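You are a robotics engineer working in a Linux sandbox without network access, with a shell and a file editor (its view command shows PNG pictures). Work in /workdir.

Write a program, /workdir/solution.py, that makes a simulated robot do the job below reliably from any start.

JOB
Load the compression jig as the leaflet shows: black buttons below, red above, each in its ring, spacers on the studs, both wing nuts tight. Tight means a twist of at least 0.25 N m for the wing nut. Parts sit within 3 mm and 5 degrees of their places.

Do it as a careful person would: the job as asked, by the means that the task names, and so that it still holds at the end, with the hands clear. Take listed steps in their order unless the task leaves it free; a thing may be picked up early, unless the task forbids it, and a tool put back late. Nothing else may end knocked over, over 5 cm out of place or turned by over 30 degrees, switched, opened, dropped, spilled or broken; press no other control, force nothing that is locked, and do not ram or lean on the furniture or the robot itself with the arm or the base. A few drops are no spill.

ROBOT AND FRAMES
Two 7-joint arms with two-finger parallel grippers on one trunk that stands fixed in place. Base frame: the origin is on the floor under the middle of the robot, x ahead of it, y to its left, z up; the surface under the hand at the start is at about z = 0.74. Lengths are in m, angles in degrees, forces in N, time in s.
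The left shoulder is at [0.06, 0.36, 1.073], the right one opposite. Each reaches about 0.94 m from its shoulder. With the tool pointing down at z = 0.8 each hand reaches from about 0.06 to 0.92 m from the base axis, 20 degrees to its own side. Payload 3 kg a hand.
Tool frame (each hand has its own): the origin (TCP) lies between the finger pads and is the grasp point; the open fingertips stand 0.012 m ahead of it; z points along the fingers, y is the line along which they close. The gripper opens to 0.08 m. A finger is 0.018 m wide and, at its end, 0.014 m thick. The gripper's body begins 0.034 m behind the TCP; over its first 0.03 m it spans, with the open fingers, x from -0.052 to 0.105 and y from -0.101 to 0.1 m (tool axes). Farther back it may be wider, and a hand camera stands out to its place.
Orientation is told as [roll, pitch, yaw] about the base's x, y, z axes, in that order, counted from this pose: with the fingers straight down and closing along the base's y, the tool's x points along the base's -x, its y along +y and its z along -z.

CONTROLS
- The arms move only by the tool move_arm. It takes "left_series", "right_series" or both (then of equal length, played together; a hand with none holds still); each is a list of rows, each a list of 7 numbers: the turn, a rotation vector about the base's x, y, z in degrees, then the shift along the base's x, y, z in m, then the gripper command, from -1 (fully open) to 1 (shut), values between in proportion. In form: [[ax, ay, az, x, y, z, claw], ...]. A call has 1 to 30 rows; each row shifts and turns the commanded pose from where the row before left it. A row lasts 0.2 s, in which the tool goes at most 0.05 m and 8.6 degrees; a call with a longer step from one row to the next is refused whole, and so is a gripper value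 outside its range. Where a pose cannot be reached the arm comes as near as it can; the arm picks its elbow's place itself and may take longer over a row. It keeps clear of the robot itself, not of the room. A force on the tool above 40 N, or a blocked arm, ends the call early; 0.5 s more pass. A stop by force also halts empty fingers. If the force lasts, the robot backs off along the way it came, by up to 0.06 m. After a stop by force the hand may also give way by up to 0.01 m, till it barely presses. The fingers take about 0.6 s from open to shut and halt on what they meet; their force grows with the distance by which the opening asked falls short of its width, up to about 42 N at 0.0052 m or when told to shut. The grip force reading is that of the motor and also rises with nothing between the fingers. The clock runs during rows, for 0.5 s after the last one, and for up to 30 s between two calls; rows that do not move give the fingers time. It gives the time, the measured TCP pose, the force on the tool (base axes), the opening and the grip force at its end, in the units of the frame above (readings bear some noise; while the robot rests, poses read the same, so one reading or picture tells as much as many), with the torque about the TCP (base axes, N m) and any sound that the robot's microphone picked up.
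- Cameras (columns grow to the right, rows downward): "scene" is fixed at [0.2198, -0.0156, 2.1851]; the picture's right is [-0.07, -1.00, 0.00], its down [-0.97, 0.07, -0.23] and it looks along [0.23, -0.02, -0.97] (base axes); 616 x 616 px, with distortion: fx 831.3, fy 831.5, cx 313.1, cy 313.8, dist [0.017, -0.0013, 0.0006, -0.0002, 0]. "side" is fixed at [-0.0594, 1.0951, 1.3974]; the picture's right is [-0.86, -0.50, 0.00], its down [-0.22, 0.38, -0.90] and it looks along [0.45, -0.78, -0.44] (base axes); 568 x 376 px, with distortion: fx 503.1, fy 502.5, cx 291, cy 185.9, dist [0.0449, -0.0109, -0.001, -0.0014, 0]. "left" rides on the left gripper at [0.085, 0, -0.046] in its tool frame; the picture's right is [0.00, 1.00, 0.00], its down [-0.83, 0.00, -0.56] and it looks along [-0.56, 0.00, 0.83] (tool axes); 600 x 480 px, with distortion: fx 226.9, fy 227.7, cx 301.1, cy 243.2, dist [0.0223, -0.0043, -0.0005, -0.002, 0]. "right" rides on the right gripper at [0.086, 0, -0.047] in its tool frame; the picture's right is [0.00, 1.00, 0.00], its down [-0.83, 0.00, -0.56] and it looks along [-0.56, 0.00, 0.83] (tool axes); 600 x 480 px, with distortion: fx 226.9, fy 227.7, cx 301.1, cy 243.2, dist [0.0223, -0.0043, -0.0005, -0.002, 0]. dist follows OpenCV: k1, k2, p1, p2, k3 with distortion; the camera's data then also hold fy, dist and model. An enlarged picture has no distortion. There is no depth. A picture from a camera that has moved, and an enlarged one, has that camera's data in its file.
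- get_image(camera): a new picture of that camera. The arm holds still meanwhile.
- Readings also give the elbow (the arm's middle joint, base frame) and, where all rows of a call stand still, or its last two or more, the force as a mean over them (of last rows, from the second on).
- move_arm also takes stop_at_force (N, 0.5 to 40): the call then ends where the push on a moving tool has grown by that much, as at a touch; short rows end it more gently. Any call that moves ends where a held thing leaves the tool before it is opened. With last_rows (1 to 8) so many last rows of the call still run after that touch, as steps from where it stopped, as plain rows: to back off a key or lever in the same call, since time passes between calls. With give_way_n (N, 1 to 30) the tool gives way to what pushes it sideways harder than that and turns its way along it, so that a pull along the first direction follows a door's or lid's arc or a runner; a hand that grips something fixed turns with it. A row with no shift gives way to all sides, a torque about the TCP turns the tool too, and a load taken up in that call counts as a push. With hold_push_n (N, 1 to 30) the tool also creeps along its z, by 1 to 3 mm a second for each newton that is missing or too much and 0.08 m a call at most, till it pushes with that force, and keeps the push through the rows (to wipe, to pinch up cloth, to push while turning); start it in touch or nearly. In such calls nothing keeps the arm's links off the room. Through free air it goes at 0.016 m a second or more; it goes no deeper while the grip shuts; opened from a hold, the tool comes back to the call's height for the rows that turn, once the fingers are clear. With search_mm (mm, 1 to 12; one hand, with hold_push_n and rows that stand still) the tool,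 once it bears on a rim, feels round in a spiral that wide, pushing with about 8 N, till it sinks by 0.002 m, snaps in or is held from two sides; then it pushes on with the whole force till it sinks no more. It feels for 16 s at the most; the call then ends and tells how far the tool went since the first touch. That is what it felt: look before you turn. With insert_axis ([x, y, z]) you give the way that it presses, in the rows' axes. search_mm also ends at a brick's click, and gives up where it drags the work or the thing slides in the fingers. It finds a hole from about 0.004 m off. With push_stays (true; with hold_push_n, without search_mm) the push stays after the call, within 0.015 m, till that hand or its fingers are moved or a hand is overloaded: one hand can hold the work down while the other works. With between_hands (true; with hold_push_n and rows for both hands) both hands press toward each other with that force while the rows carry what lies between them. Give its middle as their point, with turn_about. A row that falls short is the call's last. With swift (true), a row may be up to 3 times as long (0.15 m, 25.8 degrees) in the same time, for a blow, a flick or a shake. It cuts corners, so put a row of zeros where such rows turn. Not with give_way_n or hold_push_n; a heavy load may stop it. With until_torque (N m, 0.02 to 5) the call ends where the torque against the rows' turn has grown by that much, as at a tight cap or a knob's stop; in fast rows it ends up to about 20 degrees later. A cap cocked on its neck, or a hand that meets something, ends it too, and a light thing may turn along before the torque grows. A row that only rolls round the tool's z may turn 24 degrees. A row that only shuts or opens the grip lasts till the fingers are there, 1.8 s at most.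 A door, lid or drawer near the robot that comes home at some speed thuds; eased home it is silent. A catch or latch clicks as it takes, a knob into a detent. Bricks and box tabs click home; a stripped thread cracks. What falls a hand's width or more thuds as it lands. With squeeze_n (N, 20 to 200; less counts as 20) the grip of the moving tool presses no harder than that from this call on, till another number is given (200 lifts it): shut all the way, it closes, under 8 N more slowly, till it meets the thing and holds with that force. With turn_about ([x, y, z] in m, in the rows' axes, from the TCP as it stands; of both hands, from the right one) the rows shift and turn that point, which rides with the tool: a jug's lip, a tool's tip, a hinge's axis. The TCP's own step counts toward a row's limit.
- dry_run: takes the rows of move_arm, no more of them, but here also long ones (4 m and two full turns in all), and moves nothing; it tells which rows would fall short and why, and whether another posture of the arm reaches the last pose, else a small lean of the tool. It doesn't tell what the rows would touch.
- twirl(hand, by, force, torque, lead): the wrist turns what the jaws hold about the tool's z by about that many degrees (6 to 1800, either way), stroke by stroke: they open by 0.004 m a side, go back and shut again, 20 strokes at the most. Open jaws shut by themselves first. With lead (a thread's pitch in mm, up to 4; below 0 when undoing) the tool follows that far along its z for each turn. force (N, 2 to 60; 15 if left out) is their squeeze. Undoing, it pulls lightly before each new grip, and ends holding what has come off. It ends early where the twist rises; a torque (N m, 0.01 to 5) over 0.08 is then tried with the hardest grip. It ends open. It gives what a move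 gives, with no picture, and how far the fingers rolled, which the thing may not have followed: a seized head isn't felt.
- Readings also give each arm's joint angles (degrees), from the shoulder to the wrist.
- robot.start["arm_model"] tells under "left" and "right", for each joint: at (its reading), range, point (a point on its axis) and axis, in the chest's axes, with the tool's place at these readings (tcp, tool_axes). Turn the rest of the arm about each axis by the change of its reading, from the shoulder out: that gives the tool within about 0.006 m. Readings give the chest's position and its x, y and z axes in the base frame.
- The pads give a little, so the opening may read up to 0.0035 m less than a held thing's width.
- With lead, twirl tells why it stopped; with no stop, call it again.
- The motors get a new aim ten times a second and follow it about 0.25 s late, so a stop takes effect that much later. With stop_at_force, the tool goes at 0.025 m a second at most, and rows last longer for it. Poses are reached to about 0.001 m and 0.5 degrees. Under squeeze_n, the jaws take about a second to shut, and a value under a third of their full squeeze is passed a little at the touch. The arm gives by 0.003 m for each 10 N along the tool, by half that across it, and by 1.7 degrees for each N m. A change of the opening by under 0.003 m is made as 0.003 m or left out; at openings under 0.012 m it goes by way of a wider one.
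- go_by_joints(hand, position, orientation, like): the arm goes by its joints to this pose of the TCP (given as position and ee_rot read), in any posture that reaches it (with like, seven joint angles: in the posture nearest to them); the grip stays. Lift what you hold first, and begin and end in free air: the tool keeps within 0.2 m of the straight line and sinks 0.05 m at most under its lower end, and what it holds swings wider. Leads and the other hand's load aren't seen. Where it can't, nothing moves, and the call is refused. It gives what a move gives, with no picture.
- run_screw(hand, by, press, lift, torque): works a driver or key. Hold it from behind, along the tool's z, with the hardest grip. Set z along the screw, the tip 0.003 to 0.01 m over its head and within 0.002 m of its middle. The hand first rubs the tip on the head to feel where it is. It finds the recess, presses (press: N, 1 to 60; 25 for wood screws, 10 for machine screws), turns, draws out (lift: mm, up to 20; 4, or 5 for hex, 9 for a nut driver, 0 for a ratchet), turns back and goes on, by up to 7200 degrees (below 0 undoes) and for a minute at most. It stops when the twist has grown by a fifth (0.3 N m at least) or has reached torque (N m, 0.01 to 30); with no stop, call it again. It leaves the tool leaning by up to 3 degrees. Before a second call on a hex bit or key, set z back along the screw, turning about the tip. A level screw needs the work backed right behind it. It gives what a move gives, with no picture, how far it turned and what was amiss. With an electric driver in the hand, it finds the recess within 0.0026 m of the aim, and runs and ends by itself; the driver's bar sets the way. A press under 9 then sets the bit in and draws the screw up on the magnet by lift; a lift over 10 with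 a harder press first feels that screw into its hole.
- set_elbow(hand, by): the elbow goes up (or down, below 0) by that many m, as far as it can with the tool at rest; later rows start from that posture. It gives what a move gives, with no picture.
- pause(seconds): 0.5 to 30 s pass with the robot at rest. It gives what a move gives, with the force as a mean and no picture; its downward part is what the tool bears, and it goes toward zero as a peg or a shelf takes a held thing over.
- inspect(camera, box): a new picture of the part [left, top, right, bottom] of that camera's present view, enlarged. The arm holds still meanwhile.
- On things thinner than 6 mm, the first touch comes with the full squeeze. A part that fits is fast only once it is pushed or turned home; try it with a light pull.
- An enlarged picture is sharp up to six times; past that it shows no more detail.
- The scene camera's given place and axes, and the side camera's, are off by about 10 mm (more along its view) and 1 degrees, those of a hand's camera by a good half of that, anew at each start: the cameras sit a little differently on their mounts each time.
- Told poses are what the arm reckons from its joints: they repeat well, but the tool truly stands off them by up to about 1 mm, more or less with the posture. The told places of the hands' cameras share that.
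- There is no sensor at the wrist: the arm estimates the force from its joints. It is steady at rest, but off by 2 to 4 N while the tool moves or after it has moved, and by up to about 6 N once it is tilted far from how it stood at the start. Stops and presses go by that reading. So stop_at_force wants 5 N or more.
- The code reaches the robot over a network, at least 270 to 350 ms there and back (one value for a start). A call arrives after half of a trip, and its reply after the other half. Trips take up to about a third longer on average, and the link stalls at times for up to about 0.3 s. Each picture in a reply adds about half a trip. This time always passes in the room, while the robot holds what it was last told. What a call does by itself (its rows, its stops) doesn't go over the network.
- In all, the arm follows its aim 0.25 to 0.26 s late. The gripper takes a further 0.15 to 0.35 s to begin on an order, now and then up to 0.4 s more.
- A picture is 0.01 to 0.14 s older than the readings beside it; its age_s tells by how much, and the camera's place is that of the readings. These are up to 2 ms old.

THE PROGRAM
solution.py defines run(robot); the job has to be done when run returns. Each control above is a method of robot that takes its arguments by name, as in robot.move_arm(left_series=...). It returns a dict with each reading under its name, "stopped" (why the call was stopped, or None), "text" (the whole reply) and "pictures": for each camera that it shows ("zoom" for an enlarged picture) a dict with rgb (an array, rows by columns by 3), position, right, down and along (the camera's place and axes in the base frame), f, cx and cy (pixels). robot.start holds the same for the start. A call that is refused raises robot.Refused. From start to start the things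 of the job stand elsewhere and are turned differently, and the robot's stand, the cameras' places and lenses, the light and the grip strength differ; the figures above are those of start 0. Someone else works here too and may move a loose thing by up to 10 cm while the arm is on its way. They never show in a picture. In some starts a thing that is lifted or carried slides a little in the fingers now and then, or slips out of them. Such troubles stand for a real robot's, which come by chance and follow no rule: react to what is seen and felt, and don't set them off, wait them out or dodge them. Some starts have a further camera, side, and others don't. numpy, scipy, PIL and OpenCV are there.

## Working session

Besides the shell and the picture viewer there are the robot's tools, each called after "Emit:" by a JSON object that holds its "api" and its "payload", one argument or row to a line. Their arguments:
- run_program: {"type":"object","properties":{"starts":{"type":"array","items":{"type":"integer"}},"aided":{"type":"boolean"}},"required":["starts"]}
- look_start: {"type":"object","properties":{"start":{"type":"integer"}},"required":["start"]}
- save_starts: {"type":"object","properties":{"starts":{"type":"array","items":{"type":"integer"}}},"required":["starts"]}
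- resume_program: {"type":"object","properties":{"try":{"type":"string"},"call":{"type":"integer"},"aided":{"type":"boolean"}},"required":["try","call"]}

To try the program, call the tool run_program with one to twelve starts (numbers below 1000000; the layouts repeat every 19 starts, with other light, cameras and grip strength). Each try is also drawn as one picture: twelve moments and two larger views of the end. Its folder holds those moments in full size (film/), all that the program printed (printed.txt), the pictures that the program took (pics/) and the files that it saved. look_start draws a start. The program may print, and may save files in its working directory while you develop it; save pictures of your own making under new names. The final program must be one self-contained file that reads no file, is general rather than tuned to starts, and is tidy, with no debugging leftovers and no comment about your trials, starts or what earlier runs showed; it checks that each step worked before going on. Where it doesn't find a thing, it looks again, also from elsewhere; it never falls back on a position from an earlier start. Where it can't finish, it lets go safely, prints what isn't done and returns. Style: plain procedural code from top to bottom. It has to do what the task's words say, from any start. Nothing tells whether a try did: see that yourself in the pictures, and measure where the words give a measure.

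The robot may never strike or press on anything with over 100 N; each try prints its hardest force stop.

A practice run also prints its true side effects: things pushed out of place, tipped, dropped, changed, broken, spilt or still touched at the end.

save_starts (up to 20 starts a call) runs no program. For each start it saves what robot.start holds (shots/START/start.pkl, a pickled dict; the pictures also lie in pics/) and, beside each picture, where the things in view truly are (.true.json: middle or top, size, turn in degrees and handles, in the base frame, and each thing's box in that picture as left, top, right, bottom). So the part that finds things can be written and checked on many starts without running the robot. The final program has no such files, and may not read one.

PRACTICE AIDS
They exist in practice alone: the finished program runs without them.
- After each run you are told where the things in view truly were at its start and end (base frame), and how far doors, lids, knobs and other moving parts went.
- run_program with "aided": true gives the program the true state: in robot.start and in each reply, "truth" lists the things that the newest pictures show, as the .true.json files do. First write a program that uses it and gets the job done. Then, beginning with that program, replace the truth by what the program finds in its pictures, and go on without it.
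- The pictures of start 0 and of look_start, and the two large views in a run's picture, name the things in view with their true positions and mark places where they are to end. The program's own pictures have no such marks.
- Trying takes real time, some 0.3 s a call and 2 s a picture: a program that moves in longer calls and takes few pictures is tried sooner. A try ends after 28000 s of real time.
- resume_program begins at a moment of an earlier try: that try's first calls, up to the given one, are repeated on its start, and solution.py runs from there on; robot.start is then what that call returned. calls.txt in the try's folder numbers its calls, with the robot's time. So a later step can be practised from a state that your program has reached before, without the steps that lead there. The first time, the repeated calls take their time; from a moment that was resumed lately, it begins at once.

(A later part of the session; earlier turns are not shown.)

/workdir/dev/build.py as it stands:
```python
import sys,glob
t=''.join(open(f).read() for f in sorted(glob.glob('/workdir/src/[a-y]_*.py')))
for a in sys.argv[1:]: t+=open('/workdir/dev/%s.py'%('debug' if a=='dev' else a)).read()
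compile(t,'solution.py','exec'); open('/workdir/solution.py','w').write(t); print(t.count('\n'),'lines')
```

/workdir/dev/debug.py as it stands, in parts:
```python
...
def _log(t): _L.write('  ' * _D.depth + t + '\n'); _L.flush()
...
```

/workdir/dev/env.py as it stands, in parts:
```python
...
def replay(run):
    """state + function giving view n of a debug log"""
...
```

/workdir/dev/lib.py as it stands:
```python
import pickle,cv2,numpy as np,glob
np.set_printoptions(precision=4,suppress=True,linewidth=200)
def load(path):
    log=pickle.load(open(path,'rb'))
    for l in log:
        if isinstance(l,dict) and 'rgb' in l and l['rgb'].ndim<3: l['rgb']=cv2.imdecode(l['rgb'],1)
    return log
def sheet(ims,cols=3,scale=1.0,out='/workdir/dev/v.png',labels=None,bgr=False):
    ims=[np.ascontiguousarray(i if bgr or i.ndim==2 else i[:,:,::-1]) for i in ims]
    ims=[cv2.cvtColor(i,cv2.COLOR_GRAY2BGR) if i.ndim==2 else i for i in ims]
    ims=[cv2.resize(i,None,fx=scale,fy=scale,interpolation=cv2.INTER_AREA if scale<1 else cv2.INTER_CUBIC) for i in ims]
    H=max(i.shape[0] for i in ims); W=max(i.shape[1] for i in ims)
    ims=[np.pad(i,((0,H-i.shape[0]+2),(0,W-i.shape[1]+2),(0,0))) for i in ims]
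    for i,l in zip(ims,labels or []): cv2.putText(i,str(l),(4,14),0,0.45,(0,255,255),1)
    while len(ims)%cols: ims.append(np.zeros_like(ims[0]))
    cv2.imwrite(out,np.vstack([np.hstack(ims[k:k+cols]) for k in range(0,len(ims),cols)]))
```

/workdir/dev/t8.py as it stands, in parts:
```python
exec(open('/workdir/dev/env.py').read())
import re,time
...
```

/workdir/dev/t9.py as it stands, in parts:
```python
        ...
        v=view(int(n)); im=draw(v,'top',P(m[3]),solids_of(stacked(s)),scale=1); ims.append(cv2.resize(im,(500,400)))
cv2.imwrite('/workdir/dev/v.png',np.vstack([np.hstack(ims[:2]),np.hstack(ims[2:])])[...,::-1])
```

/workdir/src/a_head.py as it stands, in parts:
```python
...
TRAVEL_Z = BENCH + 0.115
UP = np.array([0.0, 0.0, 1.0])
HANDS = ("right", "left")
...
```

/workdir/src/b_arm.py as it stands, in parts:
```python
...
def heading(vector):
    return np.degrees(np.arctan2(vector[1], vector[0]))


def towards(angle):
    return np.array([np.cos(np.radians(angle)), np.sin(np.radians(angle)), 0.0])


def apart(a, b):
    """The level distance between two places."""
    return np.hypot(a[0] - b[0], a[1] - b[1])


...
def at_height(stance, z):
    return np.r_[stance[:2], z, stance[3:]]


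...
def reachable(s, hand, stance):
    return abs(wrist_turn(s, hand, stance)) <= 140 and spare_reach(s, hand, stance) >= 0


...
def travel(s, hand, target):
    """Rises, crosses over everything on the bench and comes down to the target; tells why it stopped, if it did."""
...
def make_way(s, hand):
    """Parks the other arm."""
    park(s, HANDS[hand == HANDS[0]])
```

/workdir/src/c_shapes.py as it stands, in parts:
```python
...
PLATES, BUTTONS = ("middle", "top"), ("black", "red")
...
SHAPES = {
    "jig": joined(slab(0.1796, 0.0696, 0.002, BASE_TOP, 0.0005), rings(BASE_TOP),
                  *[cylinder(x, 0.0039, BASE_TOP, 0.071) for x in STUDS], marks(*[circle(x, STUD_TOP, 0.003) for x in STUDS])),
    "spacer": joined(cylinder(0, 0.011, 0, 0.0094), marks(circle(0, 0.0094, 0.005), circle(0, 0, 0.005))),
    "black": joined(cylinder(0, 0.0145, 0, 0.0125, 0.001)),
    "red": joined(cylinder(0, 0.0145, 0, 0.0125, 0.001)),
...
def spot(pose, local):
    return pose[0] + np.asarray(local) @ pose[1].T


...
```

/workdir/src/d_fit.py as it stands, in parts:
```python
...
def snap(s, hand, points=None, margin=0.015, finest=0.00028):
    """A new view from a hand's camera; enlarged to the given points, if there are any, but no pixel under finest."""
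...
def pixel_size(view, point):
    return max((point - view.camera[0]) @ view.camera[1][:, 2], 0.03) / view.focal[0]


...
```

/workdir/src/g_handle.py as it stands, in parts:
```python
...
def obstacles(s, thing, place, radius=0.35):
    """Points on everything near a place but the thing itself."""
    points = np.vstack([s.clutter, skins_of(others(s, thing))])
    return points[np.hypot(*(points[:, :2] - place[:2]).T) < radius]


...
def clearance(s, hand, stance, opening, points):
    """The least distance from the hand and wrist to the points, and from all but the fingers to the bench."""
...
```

```bash
cd /workdir && cat dev/env.py && cat src/d_fit.py && sed -n 1,200p src/f_look.py
```

```text
import sys,glob; sys.path.insert(0,'/workdir/dev')
from lib import *
for f in sorted(glob.glob('/workdir/src/[a-y]_*.py')): exec(compile(open(f).read(),f,'exec'))
stance_of=reading
KIND={'compression jig':'jig','spacer ring':'spacer','rubber button':'black','middle plate':'middle','top plate':'top','wing nut':'nut'}
def state(start):
    st=pickle.load(open(f'/workdir/shots/{start%19}/start.pkl','rb'))
    s=SimpleNamespace(now=st,told_mount={},mount_error={h:np.zeros(6) for h in HANDS},shoulder={h:np.array([0.06,0.36*SIDE[h],1.073]) for h in HANDS})
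    for h in HANDS:
        p,R=tool_pose(stance_of(s,h)); c=st['pictures'][h]; A=np.array([c['right'],c['down'],c['along']]).T; U,_,V=np.linalg.svd(A)
        s.told_mount[h]=((c['position']-p)@R,R.T@U@V)
    return s
def view_of(s,l):
    s.now=l['read']; return as_view(s,l['hand'],l)
def true_pose(t):
    return upright(t['centre'][0],t['centre'][1],t['foot_top_z'][0],t['yaw'])
def draw(view,kind,pose,screens=[],scale=2,crop=None,im=None):
    pts,n,pa=seen_edges(view,SHAPES[kind] if isinstance(kind,str) else kind,pose,screens); uv=project(view,spot(pose,pts))
    if im is None: im=cv2.resize(np.clip(view.rgb*170/np.percentile(view.rgb,80),0,255).astype('u1'),None,fx=scale,fy=scale,interpolation=cv2.INTER_CUBIC)
    for q in uv: cv2.circle(im,tuple(int(x) for x in np.round((q+0.5)*scale-0.5)),1,(0,255,0),-1)
    if crop:
        c=((project(view,spot(pose,[0,0,0.008]))+0.5)*scale).astype(int); c=np.clip(c,crop,np.array(im.shape[1::-1])-crop)
        im=im[c[1]-crop:c[1]+crop,c[0]-crop:c[0]+crop]
    return im
def replay(run):
    """state + function giving view n of a debug log"""
    st=int(run.split('start')[-1])%19
    s=set_up(SimpleNamespace(start=pickle.load(open(f'/workdir/shots/{st}/start.pkl','rb'))))
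    L=load(f'/workdir/runs/{run}/log.pkl')
    for l in L[:2]:
        s.now=l['read']; s.told_mount[l['hand']]=chained(inverse(tool_pose(stance_of(s,l['hand']))),told_camera(l)); s.lens[l['hand']]=as_view(s,l['hand'],l)
    last={l['hand']:l['mount'] for l in L}
    def view(n,final=True):
        l=L[n]; s.now=l['read']; s.stance={h:reading(s,h) for h in HANDS}; s.mount_error[l['hand']]=last[l['hand']] if final else l['mount']; s.jig=l['jig']
        for x,f in zip(s.seats,l['filled']): x.filled=f
        s.loose=[loose_part(k,p) for k,p in l['loose']]
        return as_view(s,l['hand'],l)
    return s,L,view
def P(t):
    a=[float(x) for x in t.replace('|',' ').strip('<>').split()]
    return np.array(a[:3])/1e3,Rotation.from_euler('xyz',a[3:],degrees=True).as_matrix()
def draw_hand(v,s,im,scale):
    tool=tool_pose(stance_of(s,v.hand))
    for lo,hi in hand_boxes(s.now[v.hand+'_width'])[5:]:
        C=np.array(list(product(*zip(lo,hi)))); uv=project(v,spot(tool,C))*scale
        for i in range(8):
            for j in range(i):
                if (C[i]!=C[j]).sum()==1: cv2.line(im,tuple(uv[i].astype(int).tolist()),tuple(uv[j].astype(int).tolist()),(255,0,255),1)
    return im


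# ---------------------------------------------------------------- pictures and edge fitting

def told_camera(picture):
    left, _, right = np.linalg.svd(np.array([picture["right"], picture["down"], picture["along"]]).T)
    return np.array(picture["position"]), left @ right


def as_view(s, hand, picture):
    """A picture with its corrected camera, its shade of white and the hand's own parts that block it.
    Contrast is reckoned against no less than its dimmest level, so that the grain in dark places makes no edges."""
    rgb, told = picture["rgb"].astype(np.float32), told_camera(picture)
    tool = chained(told, inverse(s.told_mount[hand]))
    screens = [box_solid(low - 0.001, high + 0.001) for low, high in hand_boxes(s.now[hand + "_width"])[[0, 5, 6, 7, 8]]]
    some = rgb[::4, ::4].reshape(-1, 3)
    grain = np.median(np.sqrt((cv2.Sobel(cv2.GaussianBlur(rgb, (0, 0), 1.0), cv2.CV_32F, 1, 0, scale=1 / 8) ** 2).mean(2)))
    return SimpleNamespace(
        hand=hand, rgb=rgb, told=told, camera=nudged(told, s.mount_error[hand]), screens=placed_solids(screens, tool),
        focal=np.array([picture["f"], picture.get("fy", picture["f"])]), centre=np.array([picture["cx"], picture["cy"]]),
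        dist=picture.get("dist", np.zeros(5)), white=np.median(some[some.min(1) >= np.percentile(some.min(1), 65)], axis=0),
        dimmest=float(300 * grain), strength=None)


def snap(s, hand, points=None, margin=0.015, finest=0.00028):
    """A new view from a hand's camera; enlarged to the given points, if there are any, but no pixel under finest."""
    if points is None:
        return as_view(s, hand, order(s, "get_image", camera=hand)["pictures"][hand])
    camera = nudged(chained(tool_pose(s.stance[hand]), s.told_mount[hand]), s.mount_error[hand])
    lens = s.lens[hand]
    frame, pixels = np.array(lens.rgb.shape[1::-1]), project(lens, points, camera)
    size = np.linalg.norm(points.mean(0) - camera[0]) / lens.focal[0]
    low, high = np.clip(pixels.min(0) - margin / size, 0, frame), np.clip(pixels.max(0) + margin / size, 0, frame)
    extent = frame * np.clip(((high - low) / frame).max(), min(finest / size, 0.9), 1)
    corner = np.clip((low + high - extent) / 2, 0, frame - extent)
    box = [int(value) for value in np.r_[corner, corner + extent]]
    return as_view(s, hand, order(s, "inspect", camera=hand, box=box)["pictures"]["zoom"])


def project(view, points, camera=None):
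    """The pixels of points; those far out of the field of view get pixels outside the picture."""
    eye, axes = camera or view.camera
    local = (points - eye) @ axes
    depth = np.maximum(local[..., 2], 1e-4)
    x, y = np.clip(local[..., 0] / depth, -1.7, 1.7), np.clip(local[..., 1] / depth, -1.7, 1.7)
    k1, k2, p1, p2 = view.dist[:4]
    r2 = x * x + y * y
    gain = 1 + k1 * r2 + k2 * r2 * r2 + 2 * p1 * y + 2 * p2 * x
    return np.stack([x * gain + p2 * r2, y * gain + p1 * r2], -1) * view.focal + view.centre


def in_picture(view, pixels, border=4):
    return ((pixels > border) & (pixels < np.array(view.rgb.shape[1::-1]) - 1 - border)).all(-1)


def sample(image, pixels):
    pixels = pixels.astype(np.float32)
    return cv2.remap(image, pixels[..., 0], pixels[..., 1], cv2.INTER_LINEAR, borderMode=cv2.BORDER_REPLICATE)


def seen_edges(view, shape, pose, screens):
    """The edge points of a thing that show in the view: in its own frame, with their normals in the picture."""
    edges = [shape.edges]
    eye = (view.camera[0] - pose[0]) @ pose[1]
    for x, radius, low, high in shape.rods:
        away = np.hypot(eye[0] - x, eye[1])
        for side in (-1, 1) if away > radius else ():
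            angle = np.arctan2(eye[1], eye[0] - x) + side * np.arccos(radius / away)
            foot = np.array([x + radius * np.cos(angle), radius * np.sin(angle), low])
            edges.append(straight(foot, foot + UP * (high - low), 0.002))
    edges = np.vstack(edges)
    edges = edges[unhidden(edges[:, :3], eye, shape.solids)]
    points = spot(pose, edges[:, :3])
    pixels = project(view, points)
    along = project(view, spot(pose, edges[:, :3] + 1e-4 * edges[:, 3:6])) - pixels
    normals = along[:, ::-1] * [1, -1] / (np.linalg.norm(along, axis=1, keepdims=True) + 1e-12)
    keep = in_picture(view, pixels) & unhidden(points, view.camera[0], view.screens + screens)
    return edges[keep, :3], normals[keep], edges[keep, 6] > 0


def edge_strength(view):
    """Maps from 0 to 1 for eight directions of steps in colour, then for eight of dark lines."""
    if view.strength is None:
        smooth = cv2.GaussianBlur(view.rgb, (0, 0), 1.0)
        grey = smooth.mean(2)
        level = np.maximum(cv2.GaussianBlur(grey, (0, 0), 3) + 20, view.dimmest)
        gx, gy = (cv2.Sobel(smooth, cv2.CV_32F, *d, scale=1 / 8) for d in ((1, 0), (0, 1)))
        xx, xy, yy = (gx * gx).mean(2), (gx * gy).mean(2), (gy * gy).mean(2)
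        hxx, hxy, hyy = (cv2.Sobel(grey, cv2.CV_32F, *d, scale=1 / 4) for d in ((2, 0), (1, 1), (0, 2)))
        steps, lines = [], []
        for angle in np.arange(8) * np.pi / 8:
            cc, cs, ss = (np.float32(v) for v in (np.cos(angle) ** 2, np.sin(2 * angle), np.sin(angle) ** 2))
            across = np.maximum(cc * xx + cs * xy + ss * yy, 0)
            steps.append(np.sqrt(across) - np.sqrt(np.maximum(xx + yy - across, 0)))
            across = cc * hxx + cs * hxy + ss * hyy
            lines.append(2 * (across - np.abs(hxx + hyy - across)))
        contrast = np.maximum(np.array(steps + lines), 0) / level
        view.strength = contrast ** 2 / (contrast ** 2 + 0.02 ** 2)
    return view.strength


def pixel_size(view, point):
    return max((point - view.camera[0]) @ view.camera[1][:, 2], 0.03) / view.focal[0]


def rough_fits(views, shape, poses, screens, span, step):
    """Tries each pose at level shifts of up to span; gives the shifted poses, best first."""
    ticks = np.arange(-round(span / step), round(span / step) + 1) * step
    shifts = np.array(list(product(ticks, ticks, [0.0])))
    scores = np.zeros((len(poses), len(shifts)))
    for view in views:
        size = 2 * int(0.4 * step / pixel_size(view, poses[0][0]) + 0.5) + 1
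        maps = np.array([cv2.blur(cv2.dilate(m, np.ones((size, size))), (3, 3)) for m in edge_strength(view)])
        for score, pose in zip(scores, poses):
            points, normals, painted = seen_edges(view, shape, pose, screens)
            layer = np.round(np.arctan2(normals[:, 1], normals[:, 0]) * 8 / np.pi).astype(int) % 8 + 8 * painted
            pixels = project(view, spot(pose, points) + shifts[:, None])
            u, v = np.clip(np.round(pixels).astype(int), 0, np.array(maps.shape[:0:-1]) - 1).transpose(2, 0, 1)
            score += (maps[layer, v, u] * in_picture(view, pixels)).sum(1) / (len(points) + 10)
    return [(poses[k][0] + shifts[scores[k].argmax()], poses[k][1]) for k in np.argsort(-scores.max(1))]


def nearest_edges(view, pixels, normals, painted, reach, line_width):
    """For each pixel the offset along its normal to the best edge within reach, and that edge's contrast."""
    gap = int(np.clip(round(2 * line_width), 3, 10))
    ticks = np.arange(-2 * reach - gap, 2 * reach + gap + 1) / 2
    middle = pixels[:, None] + ticks[None, :, None] * normals[:, None]
    along = normals[:, None, ::-1] * [1, -1]
    profile = sum(sample(view.rgb, middle + k * along) for k in (-1.5, 0, 1.5)) / 3
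    profile = np.stack([cv2.GaussianBlur(np.ascontiguousarray(profile[..., c]), (7, 1), 1.3) for c in range(3)], -1)
    grey = profile.mean(2)
    step = np.sqrt(((np.roll(profile, -1, 1) - np.roll(profile, 1, 1)) ** 2).mean(2))
    line = (np.roll(grey, gap, 1) + np.roll(grey, -gap, 1)) / 2 - grey
    contrast = np.where(painted[:, None], line / 2, step)[:, gap:-gap] / np.maximum(grey.mean(1, keepdims=True) + 20, view.dimmest)
    ticks = ticks[gap:-gap]
    crests = (contrast[:, 1:-1] >= contrast[:, :-2]) & (contrast[:, 1:-1] > contrast[:, 2:])
    merit = crests * np.minimum(contrast[:, 1:-1], 0.04 + contrast[:, 1:-1] / 4) * np.exp(-(ticks[1:-1] / reach) ** 2)
    best, rows = merit.argmax(1) + 1, np.arange(len(pixels))
    before, top, after = (contrast[rows, best + k] for k in (-1, 0, 1))
    offset = ticks[best] + np.clip(0.25 * (before - after) / np.minimum(before - 2 * top + after, -1e-9), -0.25, 0.25)
    return offset, top * (merit.max(1) > 0)


def edge_misses(view, shape, pose, screens, reach):
    """For a thing's seen edge points: their place, normal, pixel, offset to the picture's edge and trust in it."""
    points, normals, painted = seen_edges(view, shape, pose, screens)
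    pixels = project(view, spot(pose, points))
    if not len(points):
        return points, normals, painted, pixels, np.zeros(0), np.zeros(0)
    offset, contrast = nearest_edges(view, pixels, normals, painted, reach, 0.0012 / pixel_size(view, pose[0]))
    return points, normals, painted, pixels, offset, np.clip(contrast / 0.012 - 0.5, 0, 1)


def fine_fit(views, shape, start, screens, slack):
    """Moves a pose onto the pictures' edges; slack is how far it may be off along and about its own axes.
    Gives the pose and the share of the shape's edges that the pictures confirm."""
    change, slack = np.zeros(6), np.asarray(slack)
    for reach in (6, 4, 3, 2, 2):
        pose, columns = nudged(start, change), []
        for view in views:
            points, normals, painted, pixels, offset, trust = edge_misses(view, shape, pose, screens, reach)
            slopes = [((project(view, spot(nudged(start, change + d), points)) - pixels) * normals).sum(1) * 1e3
                      for d in np.diag(slack * 1e-3)]
            scale = np.full(len(points), max(0.6, 0.00025 / pixel_size(view, pose[0])))
            columns.append(np.array([painted, offset, trust, scale, *slopes]))
        painted, offset, trust, scale, *slopes = np.hstack(columns)
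        slopes, move_by = np.array(slopes).T, np.zeros(6)
        for spread in (reach / 2, reach / 3, 0, 0):
            weight = trust * (1 + 2 * painted) / (1 + ((offset - slopes @ move_by) / np.maximum(spread, scale)) ** 2)
            weighted = slopes.T * weight / (4 * scale) ** 2
            move_by = np.linalg.solve(weighted @ slopes + np.eye(6), weighted @ offset - change / slack)
        change += move_by * slack
    agreed = trust * (np.abs(offset - slopes @ move_by) < 1.7 * scale)
    return nudged(start, change), agreed.sum() / (len(agreed) + 5)


def fit(views, shape, poses, screens, slack, span=0.006, step=0.0015):
    """The best fit near any of the poses, and how well it is confirmed."""
    starts = rough_fits(views, shape, poses, screens, span, step)[:3]
    return max((fine_fit(views, shape, start, screens, slack) for start in starts), key=lambda found: found[1])


# ---------------------------------------------------------------- finding things

LEVEL = [0.005, 0.005, 0.0002, 0.1, 0.1, 4]
FREE = [0.005, 0.005, 0.005, 8, 8, 8]
SURE = 0.55


def stacked(s):
    """The jig and the parts on it, as kinds and poses."""
    return [("jig", s.jig)] + [(seat.kind, chained(s.jig, seat.filled)) for seat in s.seats if seat.filled]


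def stack_shape(s):
    """The jig with the parts on it, as one shape. The nuts, which turn, are not part of it."""
    parts = [placed_shape(SHAPES[seat.kind], seat.filled) for seat in s.seats if seat.filled and seat.kind != "nut"]
    stack = joined(placed_shape(SHAPES["jig"], upright(0, 0, 0)), *parts)
    stack.rods = SHAPES["jig"].rods
    return stack


def solids_of(things):
    return [solid for kind, pose in things for solid in placed_solids(SHAPES[kind].solids, pose)]


def skins_of(things):
    return np.vstack([spot(pose, SHAPES[kind].skin) for kind, pose in things])


def loose_part(kind, pose):
    return SimpleNamespace(kind=kind, pose=pose, tries=0, misses=0)


def others(s, thing=None):
    return stacked(s) + [(other.kind, other.pose) for other in s.loose if other is not thing]


def covers(kind, pose, place, margin):
    """Whether a thing's outline, widened by the margin, takes in a place."""
    local = (np.r_[place[:2], pose[0][2]] - pose[0]) @ pose[1]
    return bool((np.abs(local[:2]) < np.abs(SHAPES[kind].skin[:, :2]).max(0) + margin).all())


def middle_of(thing):
    return spot(thing.pose, SHAPES[thing.kind].skin.mean(0))


def lies_on_jig(s, thing):
    return any(covers("jig", s.jig, point, -0.002) for point in spot(thing.pose, SHAPES[thing.kind].skin[::5]))


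def turned_about(pose, angles):
    return [(pose[0], turn([0, 0, angle]) @ pose[1]) for angle in angles]


def views_of_bench(s, shift):
    views = []
    for hand in HANDS:
        make_way(s, hand)
        for x, y in ((0.47, 0.26), (0.68, 0.34), (0.66, 0.06)):
            travel(s, hand, within_reach(s, hand, [x + shift[0], (y + shift[1]) * SIDE[hand], 1.08, 0, 14, 0]))
            views.append(snap(s, hand))
    return views


def ringed_things(views):
    """The best sightings of the empty jig and of the middle plate."""
    best = {}
    for view in views:
        for place, yaw, score in ring_rows(view)[:3]:
            fits = {kind: fit([view], SHAPES[kind], [upright(*place, BENCH + z, yaw) for z in levels], [], FREE, 0.012, 0.003)
                    for kind, levels in (("jig", [0]), ("middle", [0, REST_TOP]))}
            kind = max(fits, key=lambda name: fits[name][1])
            if fits[kind][1] + score > best.get(kind, (None, 0.75))[1]:
                best[kind] = upright(*place, BENCH + REST_TOP * (kind == "middle"), yaw), fits[kind][1] + score
    return {kind: pose for kind, (pose, _) in best.items()}


def calibrate(s, hand, kind, pose):
    """Finds how the camera sits on the hand from four views of a row of rings; tells whether they agreed."""
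    make_way(s, hand)
    sideways, looks = towards(heading(pose[0] - s.shoulder[hand]) + 90), []
    for swing, offset in ((-120, 0.03), (-40, -0.03), (40, 0.03), (120, -0.03)):
        place = np.r_[pose[0][:2], BENCH + 0.135] + offset * sideways
        travel(s, hand, within_reach(s, hand, np.r_[place, 0, 0, easy_yaw(s, hand, place) + swing]))
        view = snap(s, hand, spot(pose, SHAPES[kind].skin), 0.03)
        guesses = [nudged(pose, [0, 0, z, 0, 0, yaw]) for z in (0, -0.01, 0.01) for yaw in (0, -4, 4)]
        seen, quality = fit([view], SHAPES[kind], guesses, [], [0.01, 0.01, 0.01, 2, 2, 3], 0.032, 0.002)
        points, normals, painted, pixels, miss, trust = edge_misses(view, SHAPES[kind], seen, [], 2)
        if quality < 0.4 or trust[painted].sum() < 60:
            return False
        looks.append((view, points[painted], normals[painted], (pixels + normals * miss[:, None])[painted], trust[painted]))
    slack = np.r_[[0.006] * 3, [0.6] * 3, 0.03, 0.03, 0.0001, 0.001, 0.001, 5, ([0.0003] * 3 + [0.1] * 3) * len(looks)]

    def misses(scaled):
        mount, target, *wobbles = (scaled * slack).reshape(-1, 6)
        offsets = [scaled]
        for (view, points, normals, pixels, trust), wobble in zip(looks, wobbles):
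            expected = project(view, spot(nudged(pose, target), points), nudged(nudged(view.told, mount), wobble))
            offsets.append(2 * ((expected - pixels) * normals).sum(1) * trust)
        return np.concatenate(offsets)

    solved = least_squares(misses, np.zeros(len(slack)), loss="soft_l1")
    if np.abs(solved.x[12:]).max() > 3 or solved.fun.std() > 0.7:
        return False
    s.mount_error[hand] = solved.x[:6] * slack[:6]
    return True


def get_bearings(s):
    """Finds the jig, calibrates both hands' cameras and lists the parts."""
    waiting = list(HANDS[::-1])
    for shift in s.rng.uniform(-0.05, 0.05, (4, 2)) * np.arange(4).clip(0, 1)[:, None]:
        views = views_of_bench(s, shift)
        ringed = ringed_things(views)
        if "jig" not in ringed:
            continue
        s.jig = ringed["jig"]
        for hand in list(waiting):
            kind = min(ringed, key=lambda name: abs(apart(ringed[name][0], s.shoulder[hand]) - 0.55) + 0.05 * (name != "jig"))
            if calibrate(s, hand, kind, ringed[kind]):
                waiting.remove(hand)
        if not waiting:
            for view in views:
                view.camera = nudged(view.told, s.mount_error[view.hand])
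            return take_stock(s, views)
    raise RuntimeError("the jig was not found, or the cameras could not be calibrated on it")


def place_jig(s, views, span=0.006, held=()):
    """Fits the jig near where it last was; tells whether it is there. Its load helps where the view is hidden or far."""
    wide = span > 0.03
    guesses = turned_about(s.jig, range(-45, 46, 5) if wide else (0, -3, 3))
    shape, screens = (stack_shape(s), held) if held or span > 0.02 else (SHAPES["jig"], stacked(s)[1:])
    pose, quality = fit(views, shape, guesses, solids_of(screens), LEVEL, span, 0.004 if wide else 0.0015 + span / 20)
    if quality < 0.4:
        return False
    s.jig = upright(*pose[0][:2], BENCH, heading(pose[1][:, 0]))
    return True


def nearest_views(views, place):
    """The two views that show a place best."""
    showing = [view for view in views if in_picture(view, project(view, place), 40)
               and unhidden(place[None], view.camera[0], view.screens)[0]]
    return sorted(showing or views, key=lambda view: apart(view.camera[0], place))[:2]


def strays(s, views, kind):
    """Sightings of a small part on the jig, away from the filled seats of its kind. A nut shows only on the top plate."""
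    local, found = (GRID - s.jig[0][:2]) @ s.jig[1][:2, :2], []
    decks = [BASE_TOP] + [seat.place[2] + HEIGHT[seat.kind] for seat in s.seats if seat.filled and seat.kind in PLATES]
    for z in decks[2:] if kind == "nut" else {decks[0], decks[-1]}:
        maps, _ = merged_maps(views, BENCH + z + 0.007)
        free = (np.abs(local) < ([0.08, 0.021] if kind == "nut" else [0.1, 0.045])).all(2)
        for seat in s.seats:
            if seat.filled and seat.kind == kind:
                free &= np.linalg.norm(local - seat.place[:2], axis=2) > WIDTH[kind] / 2 + (0.015 if kind == "nut" else 0.005)
        share = averaged(free * (1 - maps["top"] if kind == "nut" else maps[kind]), disc(WIDTH[kind] / 2 - 0.001))
        found += [(upright(*place, BENCH + z), score) for place, score in peaks(share, 0.45, WIDTH[kind])]
    return found


def plate_sightings(s, views, maps, kind):
    """Poses where the views may show a plate. One that was dropped may lean or lie higher, also on the jig."""
    guesses = blue_bars(maps, 0.036) if kind == "top" else [row[:2] for view in views for row in ring_rows(view)[:2]]
    heights, rolls, slack = [REST_TOP, 0], [0], LEVEL
    if kind in s.dropped:
        heights, rolls, slack = heights + [0.03, 0.045, 0.06, STUD_TOP], (0, 25, -25, 50, -50), FREE
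        near = nearest_views(views, s.jig[0])
        guesses.append((s.jig[0][:2], heading(s.jig[1][:, 0])))
        for z in (0.02, 0.045, 0.07):
            if kind == "top":
                guesses += blue_bars(merged_maps(near, BENCH + z)[0], 0.02)
            else:
                guesses += [row[:2] for view in near for row in ring_rows(view, z)[:2]]
    found = []
    for place, yaw in guesses:
        near = nearest_views(views, np.r_[place, BENCH])
        poses = [nudged(upright(*place, BENCH + z, yaw), [0, 0, 0, roll, 0, 0]) for z in heights for roll in rolls]
        pose, quality = fit(near, SHAPES[kind], poses, [], slack, 0.018, 0.003)
        if colour_agrees(near[0], kind, pose, []):
            found.append((pose, quality))
    return found


def sightings(s, views, maps, kind):
    """Poses where the views may show a loose part of a kind, with their scores."""
    if kind in PLATES:
        found, blocking = plate_sightings(s, views, maps, kind), [("jig", s.jig)] * (kind not in s.dropped)
    else:
        found = [(upright(*place, BENCH), score) for place, score in peaks(blob_scores(maps, kind), 0.25, WIDTH[kind] * 0.9)]
        blocking = [other for other in others(s) if other[0] == "jig" or kind == "nut"]
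    found = [(pose, score) for pose, score in found if min(apart(pose[0], s.shoulder[hand]) for hand in HANDS) < 0.9
             and not any(covers(*other, pose[0], 0.012 if kind == "nut" else 0.003) for other in blocking)]
    if kind in s.dropped and kind not in PLATES:
        found += strays(s, nearest_views(views, s.jig[0]), kind)
    return found
```

```bash
cd /workdir && cat src/a_head.py src/b_arm.py src/c_shapes.py
```

```text
"""Loads the compression jig in the leaflet's order: spacers, black buttons, middle plate,
spacers, red buttons, top plate, wing nuts.

Lengths are in m and angles in degrees. Things are found with the hand cameras: first as
blobs on a map of the bench, then exactly, by fitting their shapes' edges to close pictures.
"""
from functools import reduce
from itertools import product
from types import SimpleNamespace

import cv2
import numpy as np
from scipy.optimize import least_squares
from scipy.spatial import ConvexHull, cKDTree
from scipy.spatial.transform import Rotation

BENCH = 0.74
TRAVEL_Z = BENCH + 0.115
UP = np.array([0.0, 0.0, 1.0])
HANDS = ("right", "left")
SIDE = {"right": -1, "left": 1}
FINGERS_DOWN = np.diag([-1.0, 1.0, -1.0])


# ---------------------------------------------------------------- moving the arms
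# A stance is the tool's x, y, z, roll, tilt and yaw. A positive tilt raises the hand's camera.

def turn(degrees):
    return Rotation.from_rotvec(np.radians(degrees)).as_matrix()


def wrap(angle, period=360.0):
    return (angle + period / 2) % period - period / 2


def heading(vector):
    return np.degrees(np.arctan2(vector[1], vector[0]))


def towards(angle):
    return np.array([np.cos(np.radians(angle)), np.sin(np.radians(angle)), 0.0])


def apart(a, b):
    """The level distance between two places."""
    return np.hypot(a[0] - b[0], a[1] - b[1])


def order(s, name, **arguments):
    reply = getattr(s.robot, name)(**arguments)
    if "left_position" in reply:
        s.now = reply
    return reply


def reading(s, hand):
    return np.r_[s.now[hand + "_position"], s.now[hand + "_ee_rot"]]


def tool_pose(stance):
    return stance[:3], Rotation.from_euler("xyz", stance[3:], degrees=True).as_matrix() @ FINGERS_DOWN


def stance_for(pose):
    return np.r_[pose[0], Rotation.from_matrix(pose[1] @ FINGERS_DOWN).as_euler("xyz", degrees=True)]


def at_height(stance, z):
    return np.r_[stance[:2], z, stance[3:]]


def easy_yaw(s, hand, place):
    """The yaw at which the last joint stands in the middle of its range."""
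    return heading(place[:3] - s.shoulder[hand]) - 45 * SIDE[hand]


def wrist_turn(s, hand, stance):
    return wrap(stance[5] - easy_yaw(s, hand, stance))


def wrist_of(stance, source):
    """The middle of the wrist and the axis that it bends about, if the forearm comes from the source."""
    finger = tool_pose(stance)[1][:, 2]
    flange = stance[:3] - 0.207 * finger
    axis = np.cross(finger, flange - source)
    axis /= np.linalg.norm(axis)
    return flange + 0.088 * np.cross(finger, axis), axis


def spare_reach(s, hand, stance):
    """How far the arm is from being fully stretched or folded; below 0 where it cannot get there."""
    span = np.linalg.norm(wrist_of(stance, s.shoulder[hand])[0] - s.shoulder[hand])
    return min(0.714 - span, span - 0.24)


def reachable(s, hand, stance):
    return abs(wrist_turn(s, hand, stance)) <= 140 and spare_reach(s, hand, stance) >= 0


def within_reach(s, hand, stance):
    """The stance, shifted toward the middle of the arm's reach as far as it needs."""
    stance = np.array(stance, float)
    while spare_reach(s, hand, stance) < 0 and abs(apart(stance, s.shoulder[hand]) - 0.55) > 0.01:
        outward = towards(heading(stance[:3] - s.shoulder[hand]))
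        stance[:3] += 0.004 * outward * np.sign(0.55 - apart(stance, s.shoulder[hand]))
    return stance


def between(s, hand, a, b, step):
    """The stances from a to b, a row apart, with the wrist turning the way its range allows."""
    change = b - a
    change[5] = wrap(easy_yaw(s, hand, b) - easy_yaw(s, hand, a)) + wrist_turn(s, hand, b) - wrist_turn(s, hand, a)
    count = int(max(np.linalg.norm(change[:3]) / step, np.abs(change[3:]).sum() / 8)) + 1
    return [a + change * k / count for k in range(1, count + 1)]


def stepped(pose, row):
    return pose[0] + row[3:], turn(row[:3]) @ pose[1]


def play(s, hand, rows, **options):
    """Plays rows of turn and shift at the hand's present opening; tells why it stopped, if it did.
    The readings are noisier than the arm, so the stance follows the rows and only large differences count in full."""
    claw = 1 - s.opening[hand] / 0.04
    for first in range(0, len(rows), 30):
        series = rows[first:first + 30]
        reply = order(s, "move_arm", **{hand + "_series": [[*map(float, row), claw] for row in series]}, **options)
        aim = stance_for(reduce(stepped, series, tool_pose(s.stance[hand])))
        off = reading(s, hand) - aim
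        off[3:] = wrap(off[3:])
        limit = np.array([0.001] * 3 + [0.7] * 3)
        s.stance[hand] = aim + off * np.where(np.abs(off) > limit, 1, 0.2)
        if reply["stopped"] or (np.abs(off) > 5 * limit).any():
            return reply["stopped"] or "the arm fell short"
    return None


def move(s, hand, stances, step=0.045, **options):
    """Goes through the stances in straight legs; tells why it stopped, if it did."""
    last, rows = s.stance[hand], []
    pose = tool_pose(last)
    for target in stances:
        for last in between(s, hand, last, target, step):
            twist = Rotation.from_matrix(tool_pose(last)[1] @ pose[1].T).as_rotvec(degrees=True)
            rows.append(np.r_[twist.round(1), (last[:3] - pose[0]).round(4)])
            pose = stepped(pose, rows[-1])
    return play(s, hand, rows + [np.zeros(6)], **options)


def raise_elbow(s, hand):
    """Brings the elbow back up where it has wandered aside, as it does when the wrist turns."""
    sideways = towards(heading(wrist_of(s.stance[hand], s.shoulder[hand])[0] - s.shoulder[hand]) + 90)
    if abs((s.now[hand + "_elbow"] - s.shoulder[hand]) @ sideways) > 0.12:
        order(s, "set_elbow", hand=hand, by=0.3)


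def travel(s, hand, target):
    """Rises, crosses over everything on the bench and comes down to the target; tells why it stopped, if it did."""
    here, low = s.stance[hand], target[2] < TRAVEL_Z
    start, end = (at_height(stance, max(stance[2], TRAVEL_Z)) for stance in (here, target))
    crossing = [within_reach(s, hand, stance) for stance in between(s, hand, start, end, 0.04)]
    stopped = move(s, hand, [start] * int(here[2] < TRAVEL_Z - 0.002) + crossing + [target] * int(low))
    if not stopped and not low:
        raise_elbow(s, hand)
    return stopped


def set_jaws(s, hand, opening):
    """Opens or shuts the jaws and tells the opening that they came to."""
    s.opening[hand] = opening
    play(s, hand, [np.zeros(6)] * 2)
    return s.now[hand + "_width"]


def park(s, hand):
    place = np.array([0.45, 0.6 * SIDE[hand], 1.05])
    if np.linalg.norm(s.stance[hand][:3] - place) > 0.02:
        travel(s, hand, np.r_[place, 0, 0, easy_yaw(s, hand, place)])


def make_way(s, hand):
    """Parks the other arm."""
    park(s, HANDS[hand == HANDS[0]])


# ---------------------------------------------------------------- shapes
# A shape has edges (rows of point, direction and a flag for painted lines), rods (upright
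# cylinders, whose outline depends on the viewpoint), solids (convex sets of planes) and a skin
# of points. A pose is the middle of a thing's underside and the matrix of its axes.

def straight(a, b, spacing=0.003):
    count = int(np.linalg.norm(b - a) / spacing) + 1
    points = a + np.outer((np.arange(count) + 0.5) / count, b - a)
    return np.c_[points, np.tile((b - a) / np.linalg.norm(b - a), (count, 1)), np.zeros(count)]


def circle(x, z, radius, painted=False):
    angle = np.linspace(0, 2 * np.pi, 6 + int(radius / 0.0004), endpoint=False)
    cos, sin, one = np.cos(angle), np.sin(angle), np.ones(len(angle))
    return np.c_[x + radius * cos, radius * sin, z * one, -sin, cos, 0 * one, painted * one]


def marks(*edges):
    return SimpleNamespace(edges=list(edges), rods=[], solids=[], skin=[])


def convex(points):
    return np.unique(ConvexHull(points).equations.round(7), axis=0)


def cylinder(x, radius, low, high, bevel=0.0002):
    rims = [circle(x, z, radius - 0.0001) for z in (low + bevel, high - bevel)]
    skin = [circle(x, z, radius)[::2] for z in np.linspace(low, high, 2 + int((high - low) / 0.008))]
    solid = convex(np.vstack([rim[::2, :3] for rim in rims]))
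    return SimpleNamespace(edges=rims, rods=[(x, radius, low + bevel, high - bevel)], solids=[solid], skin=skin)


def prism(near, far):
    near, far = np.array(near), np.array(far)
    edges = [straight(a, b) for a, b in [*zip(near, np.roll(near, 1, 0)), *zip(far, np.roll(far, 1, 0)), *zip(near, far)]]
    return SimpleNamespace(edges=edges, rods=[], solids=[convex(np.vstack([near, far]))], skin=edges)


def slab(length, width, low, high, bevel):
    corners = ((1, 1), (1, -1), (-1, -1), (-1, 1))
    block = prism([(x * length / 2, y * width / 2, low) for x, y in corners],
                  [(x * (length / 2 - bevel), y * (width / 2 - bevel), high) for x, y in corners])
    block.skin = block.skin + [straight(np.array([-length / 2, y, high]), np.array([length / 2, y, high]), 0.008)
                               for y in np.arange(0.006 - width / 2, width / 2, 0.012)]
    return block


def joined(*pieces):
    return SimpleNamespace(edges=np.vstack([e for p in pieces for e in p.edges]), rods=[r for p in pieces for r in p.rods],
                           solids=[c for p in pieces for c in p.solids], skin=np.vstack([k for p in pieces for k in p.skin])[:, :3])


def rings(z):
    return marks(*[circle(x, z, RING_RADIUS, painted=True) for x in RINGS])


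def wing(side):
    corners = ((0.008, 0.0016), (0.015, 0.0041), (0.0209, 0.014), (0.0197, 0.021), (0.0121, 0.021), (0.0074, 0.011))
    return prism(*[[(side * x, y, z) for x, z in corners] for y in (-0.0018, 0.0018)])


STUDS = (-0.0665, 0.0665)
RINGS = (0.0, -0.035, 0.035)
RING_RADIUS, BASE_TOP, STUD_TOP, REST_TOP = 0.01582, 0.018, 0.073, 0.014
HEIGHT = {"spacer": 0.0094, "black": 0.0125, "red": 0.0125, "middle": 0.008, "top": 0.008, "nut": 0.021}
WIDTH = {"spacer": 0.022, "black": 0.029, "red": 0.029, "middle": 0.048, "top": 0.048, "nut": 0.018}
PLATES, BUTTONS = ("middle", "top"), ("black", "red")
PLATE = [slab(0.166, 0.048, 0, 0.008, 0.0004), marks(*[circle(x, 0.008, 0.0048) for x in STUDS])]
SHAPES = {
    "jig": joined(slab(0.1796, 0.0696, 0.002, BASE_TOP, 0.0005), rings(BASE_TOP),
                  *[cylinder(x, 0.0039, BASE_TOP, 0.071) for x in STUDS], marks(*[circle(x, STUD_TOP, 0.003) for x in STUDS])),
    "spacer": joined(cylinder(0, 0.011, 0, 0.0094), marks(circle(0, 0.0094, 0.005), circle(0, 0, 0.005))),
    "black": joined(cylinder(0, 0.0145, 0, 0.0125, 0.001)),
    "red": joined(cylinder(0, 0.0145, 0, 0.0125, 0.001)),
    "middle": joined(*PLATE, rings(0.008)),
    "top": joined(*PLATE),
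    "nut": joined(cylinder(0, 0.009, 0, 0.011, 0.0003), wing(1), wing(-1), marks(circle(0, 0.011, 0.0042), circle(0, 0, 0.0042))),
}


def upright(x, y, z, yaw=0.0):
    return np.array([x, y, z]), turn([0, 0, yaw])


def spot(pose, local):
    return pose[0] + np.asarray(local) @ pose[1].T


def chained(outer, inner):
    return spot(outer, inner[0]), outer[1] @ inner[1]


def inverse(pose):
    return -pose[0] @ pose[1], pose[1].T


def nudged(pose, change):
    """The pose shifted and turned along its own axes."""
    return spot(pose, change[:3]), pose[1] @ turn(change[3:])


def lean(pose):
    return np.degrees(np.arccos(np.clip(pose[1][2, 2], -1, 1)))


def placed_solids(solids, pose):
    return [np.c_[c[:, :3] @ pose[1].T, c[:, 3] - c[:, :3] @ pose[1].T @ pose[0]] for c in solids]


def placed_shape(shape, pose):
    """A shape as a piece of a larger one; its rods are left out."""
    edges = np.c_[spot(pose, shape.edges[:, :3]), shape.edges[:, 3:6] @ pose[1].T, shape.edges[:, 6]]
    return SimpleNamespace(edges=[edges], rods=[], solids=placed_solids(shape.solids, pose), skin=[spot(pose, shape.skin)])


def hand_boxes(opening):
    """The palm, camera, wrist and fingers as boxes (lowest and highest corner) in the tool's frame."""
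    half = opening / 2
    boxes = [((-0.021, -0.102, -0.065), (0.021, 0.102, -0.034)), ((-0.032, -0.102, -0.105), (0.032, 0.102, -0.055)),
             ((-0.053, -0.04, -0.1), (-0.02, 0.04, -0.044)), ((0.02, -0.014, -0.1), (0.108, 0.014, -0.0485)),
             ((-0.055, -0.055, -0.25), (0.055, 0.055, -0.1))]
    for reach, thick, low, high in ((0.009, 0.014, -0.007, 0.012), (0.011, 0.027, -0.034, -0.007)):
        boxes += [((-reach, half, low), (reach, half + thick, high)), ((-reach, -half - thick, low), (reach, -half, high))]
    return np.array(boxes)


def box_solid(low, high):
    return np.c_[np.vstack([np.eye(3), -np.eye(3)]), np.r_[-high, low]]


def unhidden(points, eye, solids):
    """Which points have a free line of sight to the eye."""
    free = np.ones(len(points), bool)
    for planes in solids:
        outside = points @ planes[:, :3].T + planes[:, 3] + 0.0003
        rate = (eye - points) @ planes[:, :3].T + 1e-12
        crossing = -outside / rate
        enter = np.where(rate < 0, crossing, 0).max(1, initial=0)
        leave = np.where(rate > 0, crossing, 1).min(1, initial=1)
        free &= enter >= leave
    return free
```

```bash
cd /workdir && ls runs/049_start101/pics | wc -l; ls runs/049_*/log.pkl; for r in 049_start101 049_start118 049_start139 049_start8; do grep -A5 "^gauge_nuts" runs/$r/log.txt | cut -c1-160; done; ls runs/049_start101/pics | sed -n 85,110p | tr '\n' ' '
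```

```text
388
runs/049_start101/log.pkl
runs/049_start112/log.pkl
runs/049_start118/log.pkl
runs/049_start120/log.pkl
runs/049_start121/log.pkl
runs/049_start132/log.pkl
runs/049_start139/log.pkl
runs/049_start8/log.pkl
gauge_nuts  (seat(nut -66 <-66.6 -0.1 60.5|-0.0 0.0 -149.5>) seat(nut 66 <66.5 0.0 60.6|0.0 0.0 -130.3>))  @385
  move r [594.7 -45.3 820.0|0.0 -30.0 193.6] -> None off 1.2 -0.1 0.1|0.1
  fit (v104) jig -> (<544.7 -57.6 739.7|-0.2 -0.1 103.1> 0.792) vs truth [-1.5  0.3  0.2] tilt 0 yaw -76.0
  fit (v104) top -> (<544.8 -57.9 790.7|-0.2 -0.0 103.1> 0.82) vs truth [-1.2  0.1 -0.3] tilt 0 yaw -76.0
  fit (v105) nut -> (<560.6 -123.2 801.2|0.2 0.0 -60.0> 0.793) vs truth [-1.5 -0.3 -0.3] tilt 0 yaw -44.0
  fit (v106) nut -> (<528.9 8.0 800.7|0.2 -0.1 -27.1> 0.732) vs truth [-2.2  0.9  0.2] tilt 0 yaw 153.0
gauge_nuts  (seat(nut -66 <-66.5 0.1 60.2|0.0 -0.0 -127.0>) seat(nut 66 <66.5 0.1 59.7|0.1 -0.1 -108.2>))  @422
  move r [567.2 1.8 820.0|0.0 -30.0 181.0] -> None off -0.4 0.3 0.3|0.3
  fit (v110) jig -> (<515.7 0.3 739.8|0.0 0.0 90.4> 0.616) vs truth [-2.3  0.3  0.3] tilt 0 yaw -89.0
  fit (v110) top -> (<516.1 0.5 790.6|-0.0 -0.0 90.5> 0.877) vs truth [-1.9  0.5 -0.4] tilt 0 yaw -89.0
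  fit (v111) nut -> (<516.2 -67.1 801.6|-0.0 0.0 -36.5> 0.82) vs truth [-2.8 -0.1  0.1] tilt 0 yaw 143.0
  fit (v112) nut -> (<514.7 67.3 799.8|-0.0 -0.0 -17.5> 0.746) vs truth [-2.3  0.3 -0.7] tilt 0 yaw -18.0
gauge_nuts  (seat(nut -66 <-66.6 -0.1 60.5|-0.0 -0.0 32.0>) seat(nut 66 <66.6 0.1 60.3|-0.0 0.1 58.0>))  @385
  move r [594.4 -46.2 820.0|0.0 -30.0 193.5] -> None off 0.1 -0.1 0.5|0.3
  fit (v102) jig -> (<544.7 -59.0 739.9|-0.2 0.0 103.2> 0.769) vs truth [-1.4 -1.   0.4] tilt 0 yaw -77.0
  fit (v102) top -> (<544.7 -59.2 790.7|-0.1 0.1 103.2> 0.884) vs truth [-0.3 -0.2 -0.3] tilt 0 yaw -77.0
  fit (v103) nut -> (<559.8 -124.6 801.0|-0.1 0.2 140.1> 0.834) vs truth [-1.3 -0.6 -0.5] tilt 0 yaw -44.0
  fit (v104) nut -> (<528.8 6.3 800.5|-0.0 0.1 161.4> 0.811) vs truth [-1.2 -0.7  0. ] tilt 0 yaw 161.0
gauge_nuts  (seat(nut -66 <-66.6 -0.0 60.6|0.0 0.1 -161.3>) seat(nut 66 <66.6 0.1 60.5|-0.0 0.1 36.4>))  @367
  move r [638.6 42.2 820.0|0.0 -30.0 27.1] -> None off -0.2 0.3 0.1|0.2
  fit (v93) jig -> (<683.3 65.2 739.3|-0.0 0.1 117.2> 0.766) vs truth [-0.7 -0.8 -0.2] tilt 0 yaw -63.0
  fit (v93) top -> (<683.9 65.2 790.3|0.1 0.2 117.3> 0.897) vs truth [-1.1  0.2 -0.7] tilt 0 yaw -62.0
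  fit (v94) nut -> (<714.6 6.0 800.2|-0.0 -0.1 -42.9> 0.859) vs truth [-0.4 -0.  -0.3] tilt 0 yaw -43.0
  fit (v95) nut -> (<652.8 125.5 799.9|0.1 0.1 154.0> 0.824) vs truth [-0.2  0.5 -0.6] tilt 0 yaw -28.0
138_zoom.json 138_zoom.png 139_zoom.json 139_zoom.png 149_zoom.json 149_zoom.png 153_zoom.json 153_zoom.png 158_zoom.json 158_zoom.png 159_zoom.json 159_zoom.png 166_zoom.json 166_zoom.png 168_zoom.json 168_zoom.png 174_zoom.json 174_zoom.png 175_zoom.json 175_zoom.png 182_zoom.json 182_zoom.png 184_zoom.json 184_zoom.png 190_zoom.json 190_zoom.png 
```

```bash
cd /workdir && cat > dev/t10.py <<'EOF'
exec(open('/workdir/dev/env.py').read())
ims=[]
for r,n in (('049_start101',104),('049_start118',110),('049_start139',102),('049_start8',93)):
    s,L,view=replay(r); v=view(n); ims.append(np.clip(v.rgb*170/np.percentile(v.rgb,80),0,255).astype('u1')[60:420])
    print(r,(v.camera[0]-s.jig[0])@s.jig[1],pixel_size(v,s.jig[0]+0.03*UP))
cv2.imwrite('/workdir/dev/v.png',np.vstack([np.hstack(ims[:2]),np.hstack(ims[2:])])[...,::-1])
EOF
python3 dev/t10.py
```

```text
049_start101 [ 0.0013 -0.1474  0.0745] 0.0003880859000031936
049_start118 [-0.0035 -0.1578  0.0833] 0.00038110529961192193
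049_start139 [ 0.0071 -0.1458  0.0817] 0.00038612283456717554
049_start8 [0.0015 0.1529 0.0805] 0.0003849618214181233
```

View /workdir/dev/v.png

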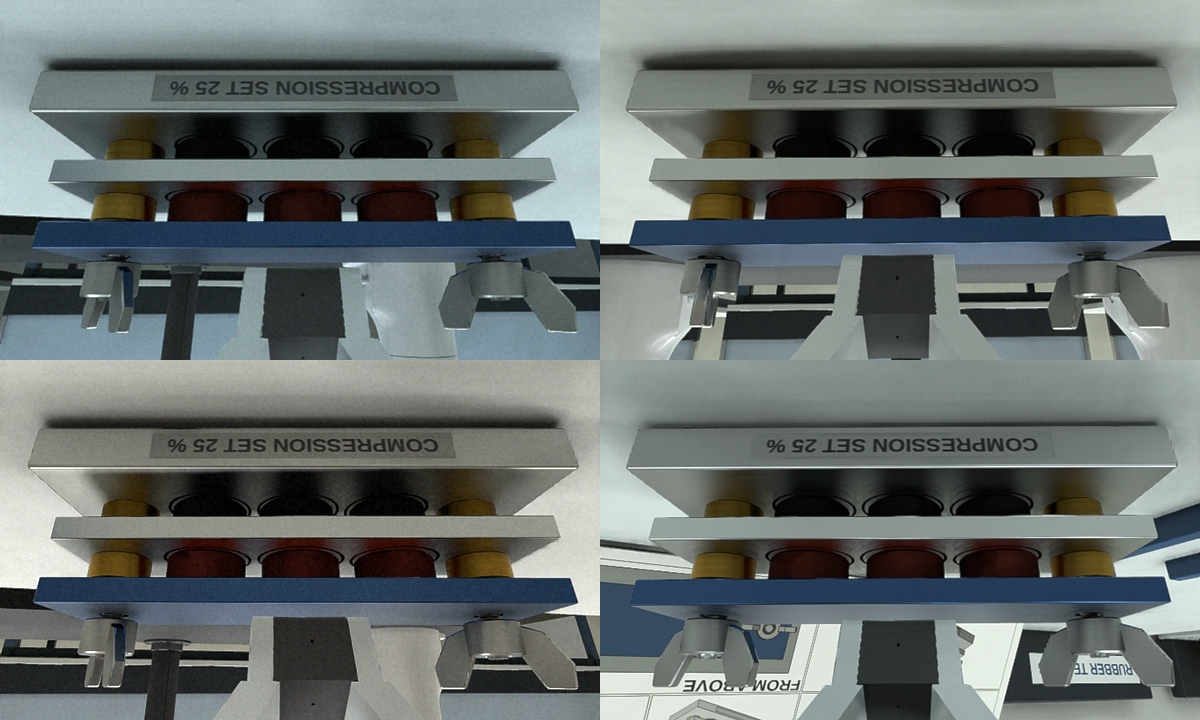

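```bash
cd /workdir && cp -r src src_bak_ctx11a && cat > dev/exp11.py <<'EOF'

# ======== dev experiment: side views of a stack with seeded button offsets (all loops bounded)
_seats0 = leaflet_seats; _R = np.random.default_rng()
def leaflet_seats():
    seats = [x for x in _seats0() if x.kind != 'nut']
    for level in BUTTONS:
        row = [x for x in seats if x.kind == level]
        for _ in range(200):
            off = [_R.choice([0, 0.002, 0.003, 0.0045]) * towards(_R.uniform(0, 360)) for x in row]
            P = [x.place + o for x, o in zip(row, off)]
            if min(apart(P[0], P[1]), apart(P[0], P[2])) > 0.031 and max(abs(p[0]) for p in P) < 0.0385: break
        for x, p in zip(row, P): x.place = p
    return seats
def tighten(s):
    points = obstacles(s, None, s.jig[0])
    for side in (90, -90):
        for tilt in (-10, -30, -52):
            yaw = heading(s.jig[1][:, 0]) + side
            stance = np.r_[s.jig[0] - 0.05 * towards(yaw) + 0.08 * UP, 0, tilt, yaw]
            hands = [h for h in sorted(HANDS, key=lambda name: name != s.hand) if reachable(s, h, stance) and reachable(s, h, at_height(stance, TRAVEL_Z)) and clearance(s, h, stance, 0.0, points) > 0.01]
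            if not hands:
                _log('SIDE %d %d none' % (side, tilt)); continue
            hand = s.hand = hands[0]; make_way(s, hand); s.opening[hand] = 0.0
            r = travel(s, hand, stance)
            v = snap(s, hand, spot(s.jig, SHAPES['jig'].skin), 0.01)
            for x in (-0.0175, 0.0175):
                snap(s, hand, spot(s.jig, [[x - 0.034, 0, 0.018], [x + 0.034, 0, 0.05], [x, 0.024, 0.018], [x, -0.024, 0.018]]), 0.004, 0.00012)
            snap(s, hand, spot(s.jig, [[-0.055, 0, 0.018], [0.055, 0, 0.05], [0, 0.024, 0.018], [0, -0.024, 0.018]]), 0.004, 0.00012)
            _log('SIDE %d %d v%d %s' % (side, tilt, v.n, r))
EOF
python3 dev/build.py dev exp11
```

```text
1703 lines
```

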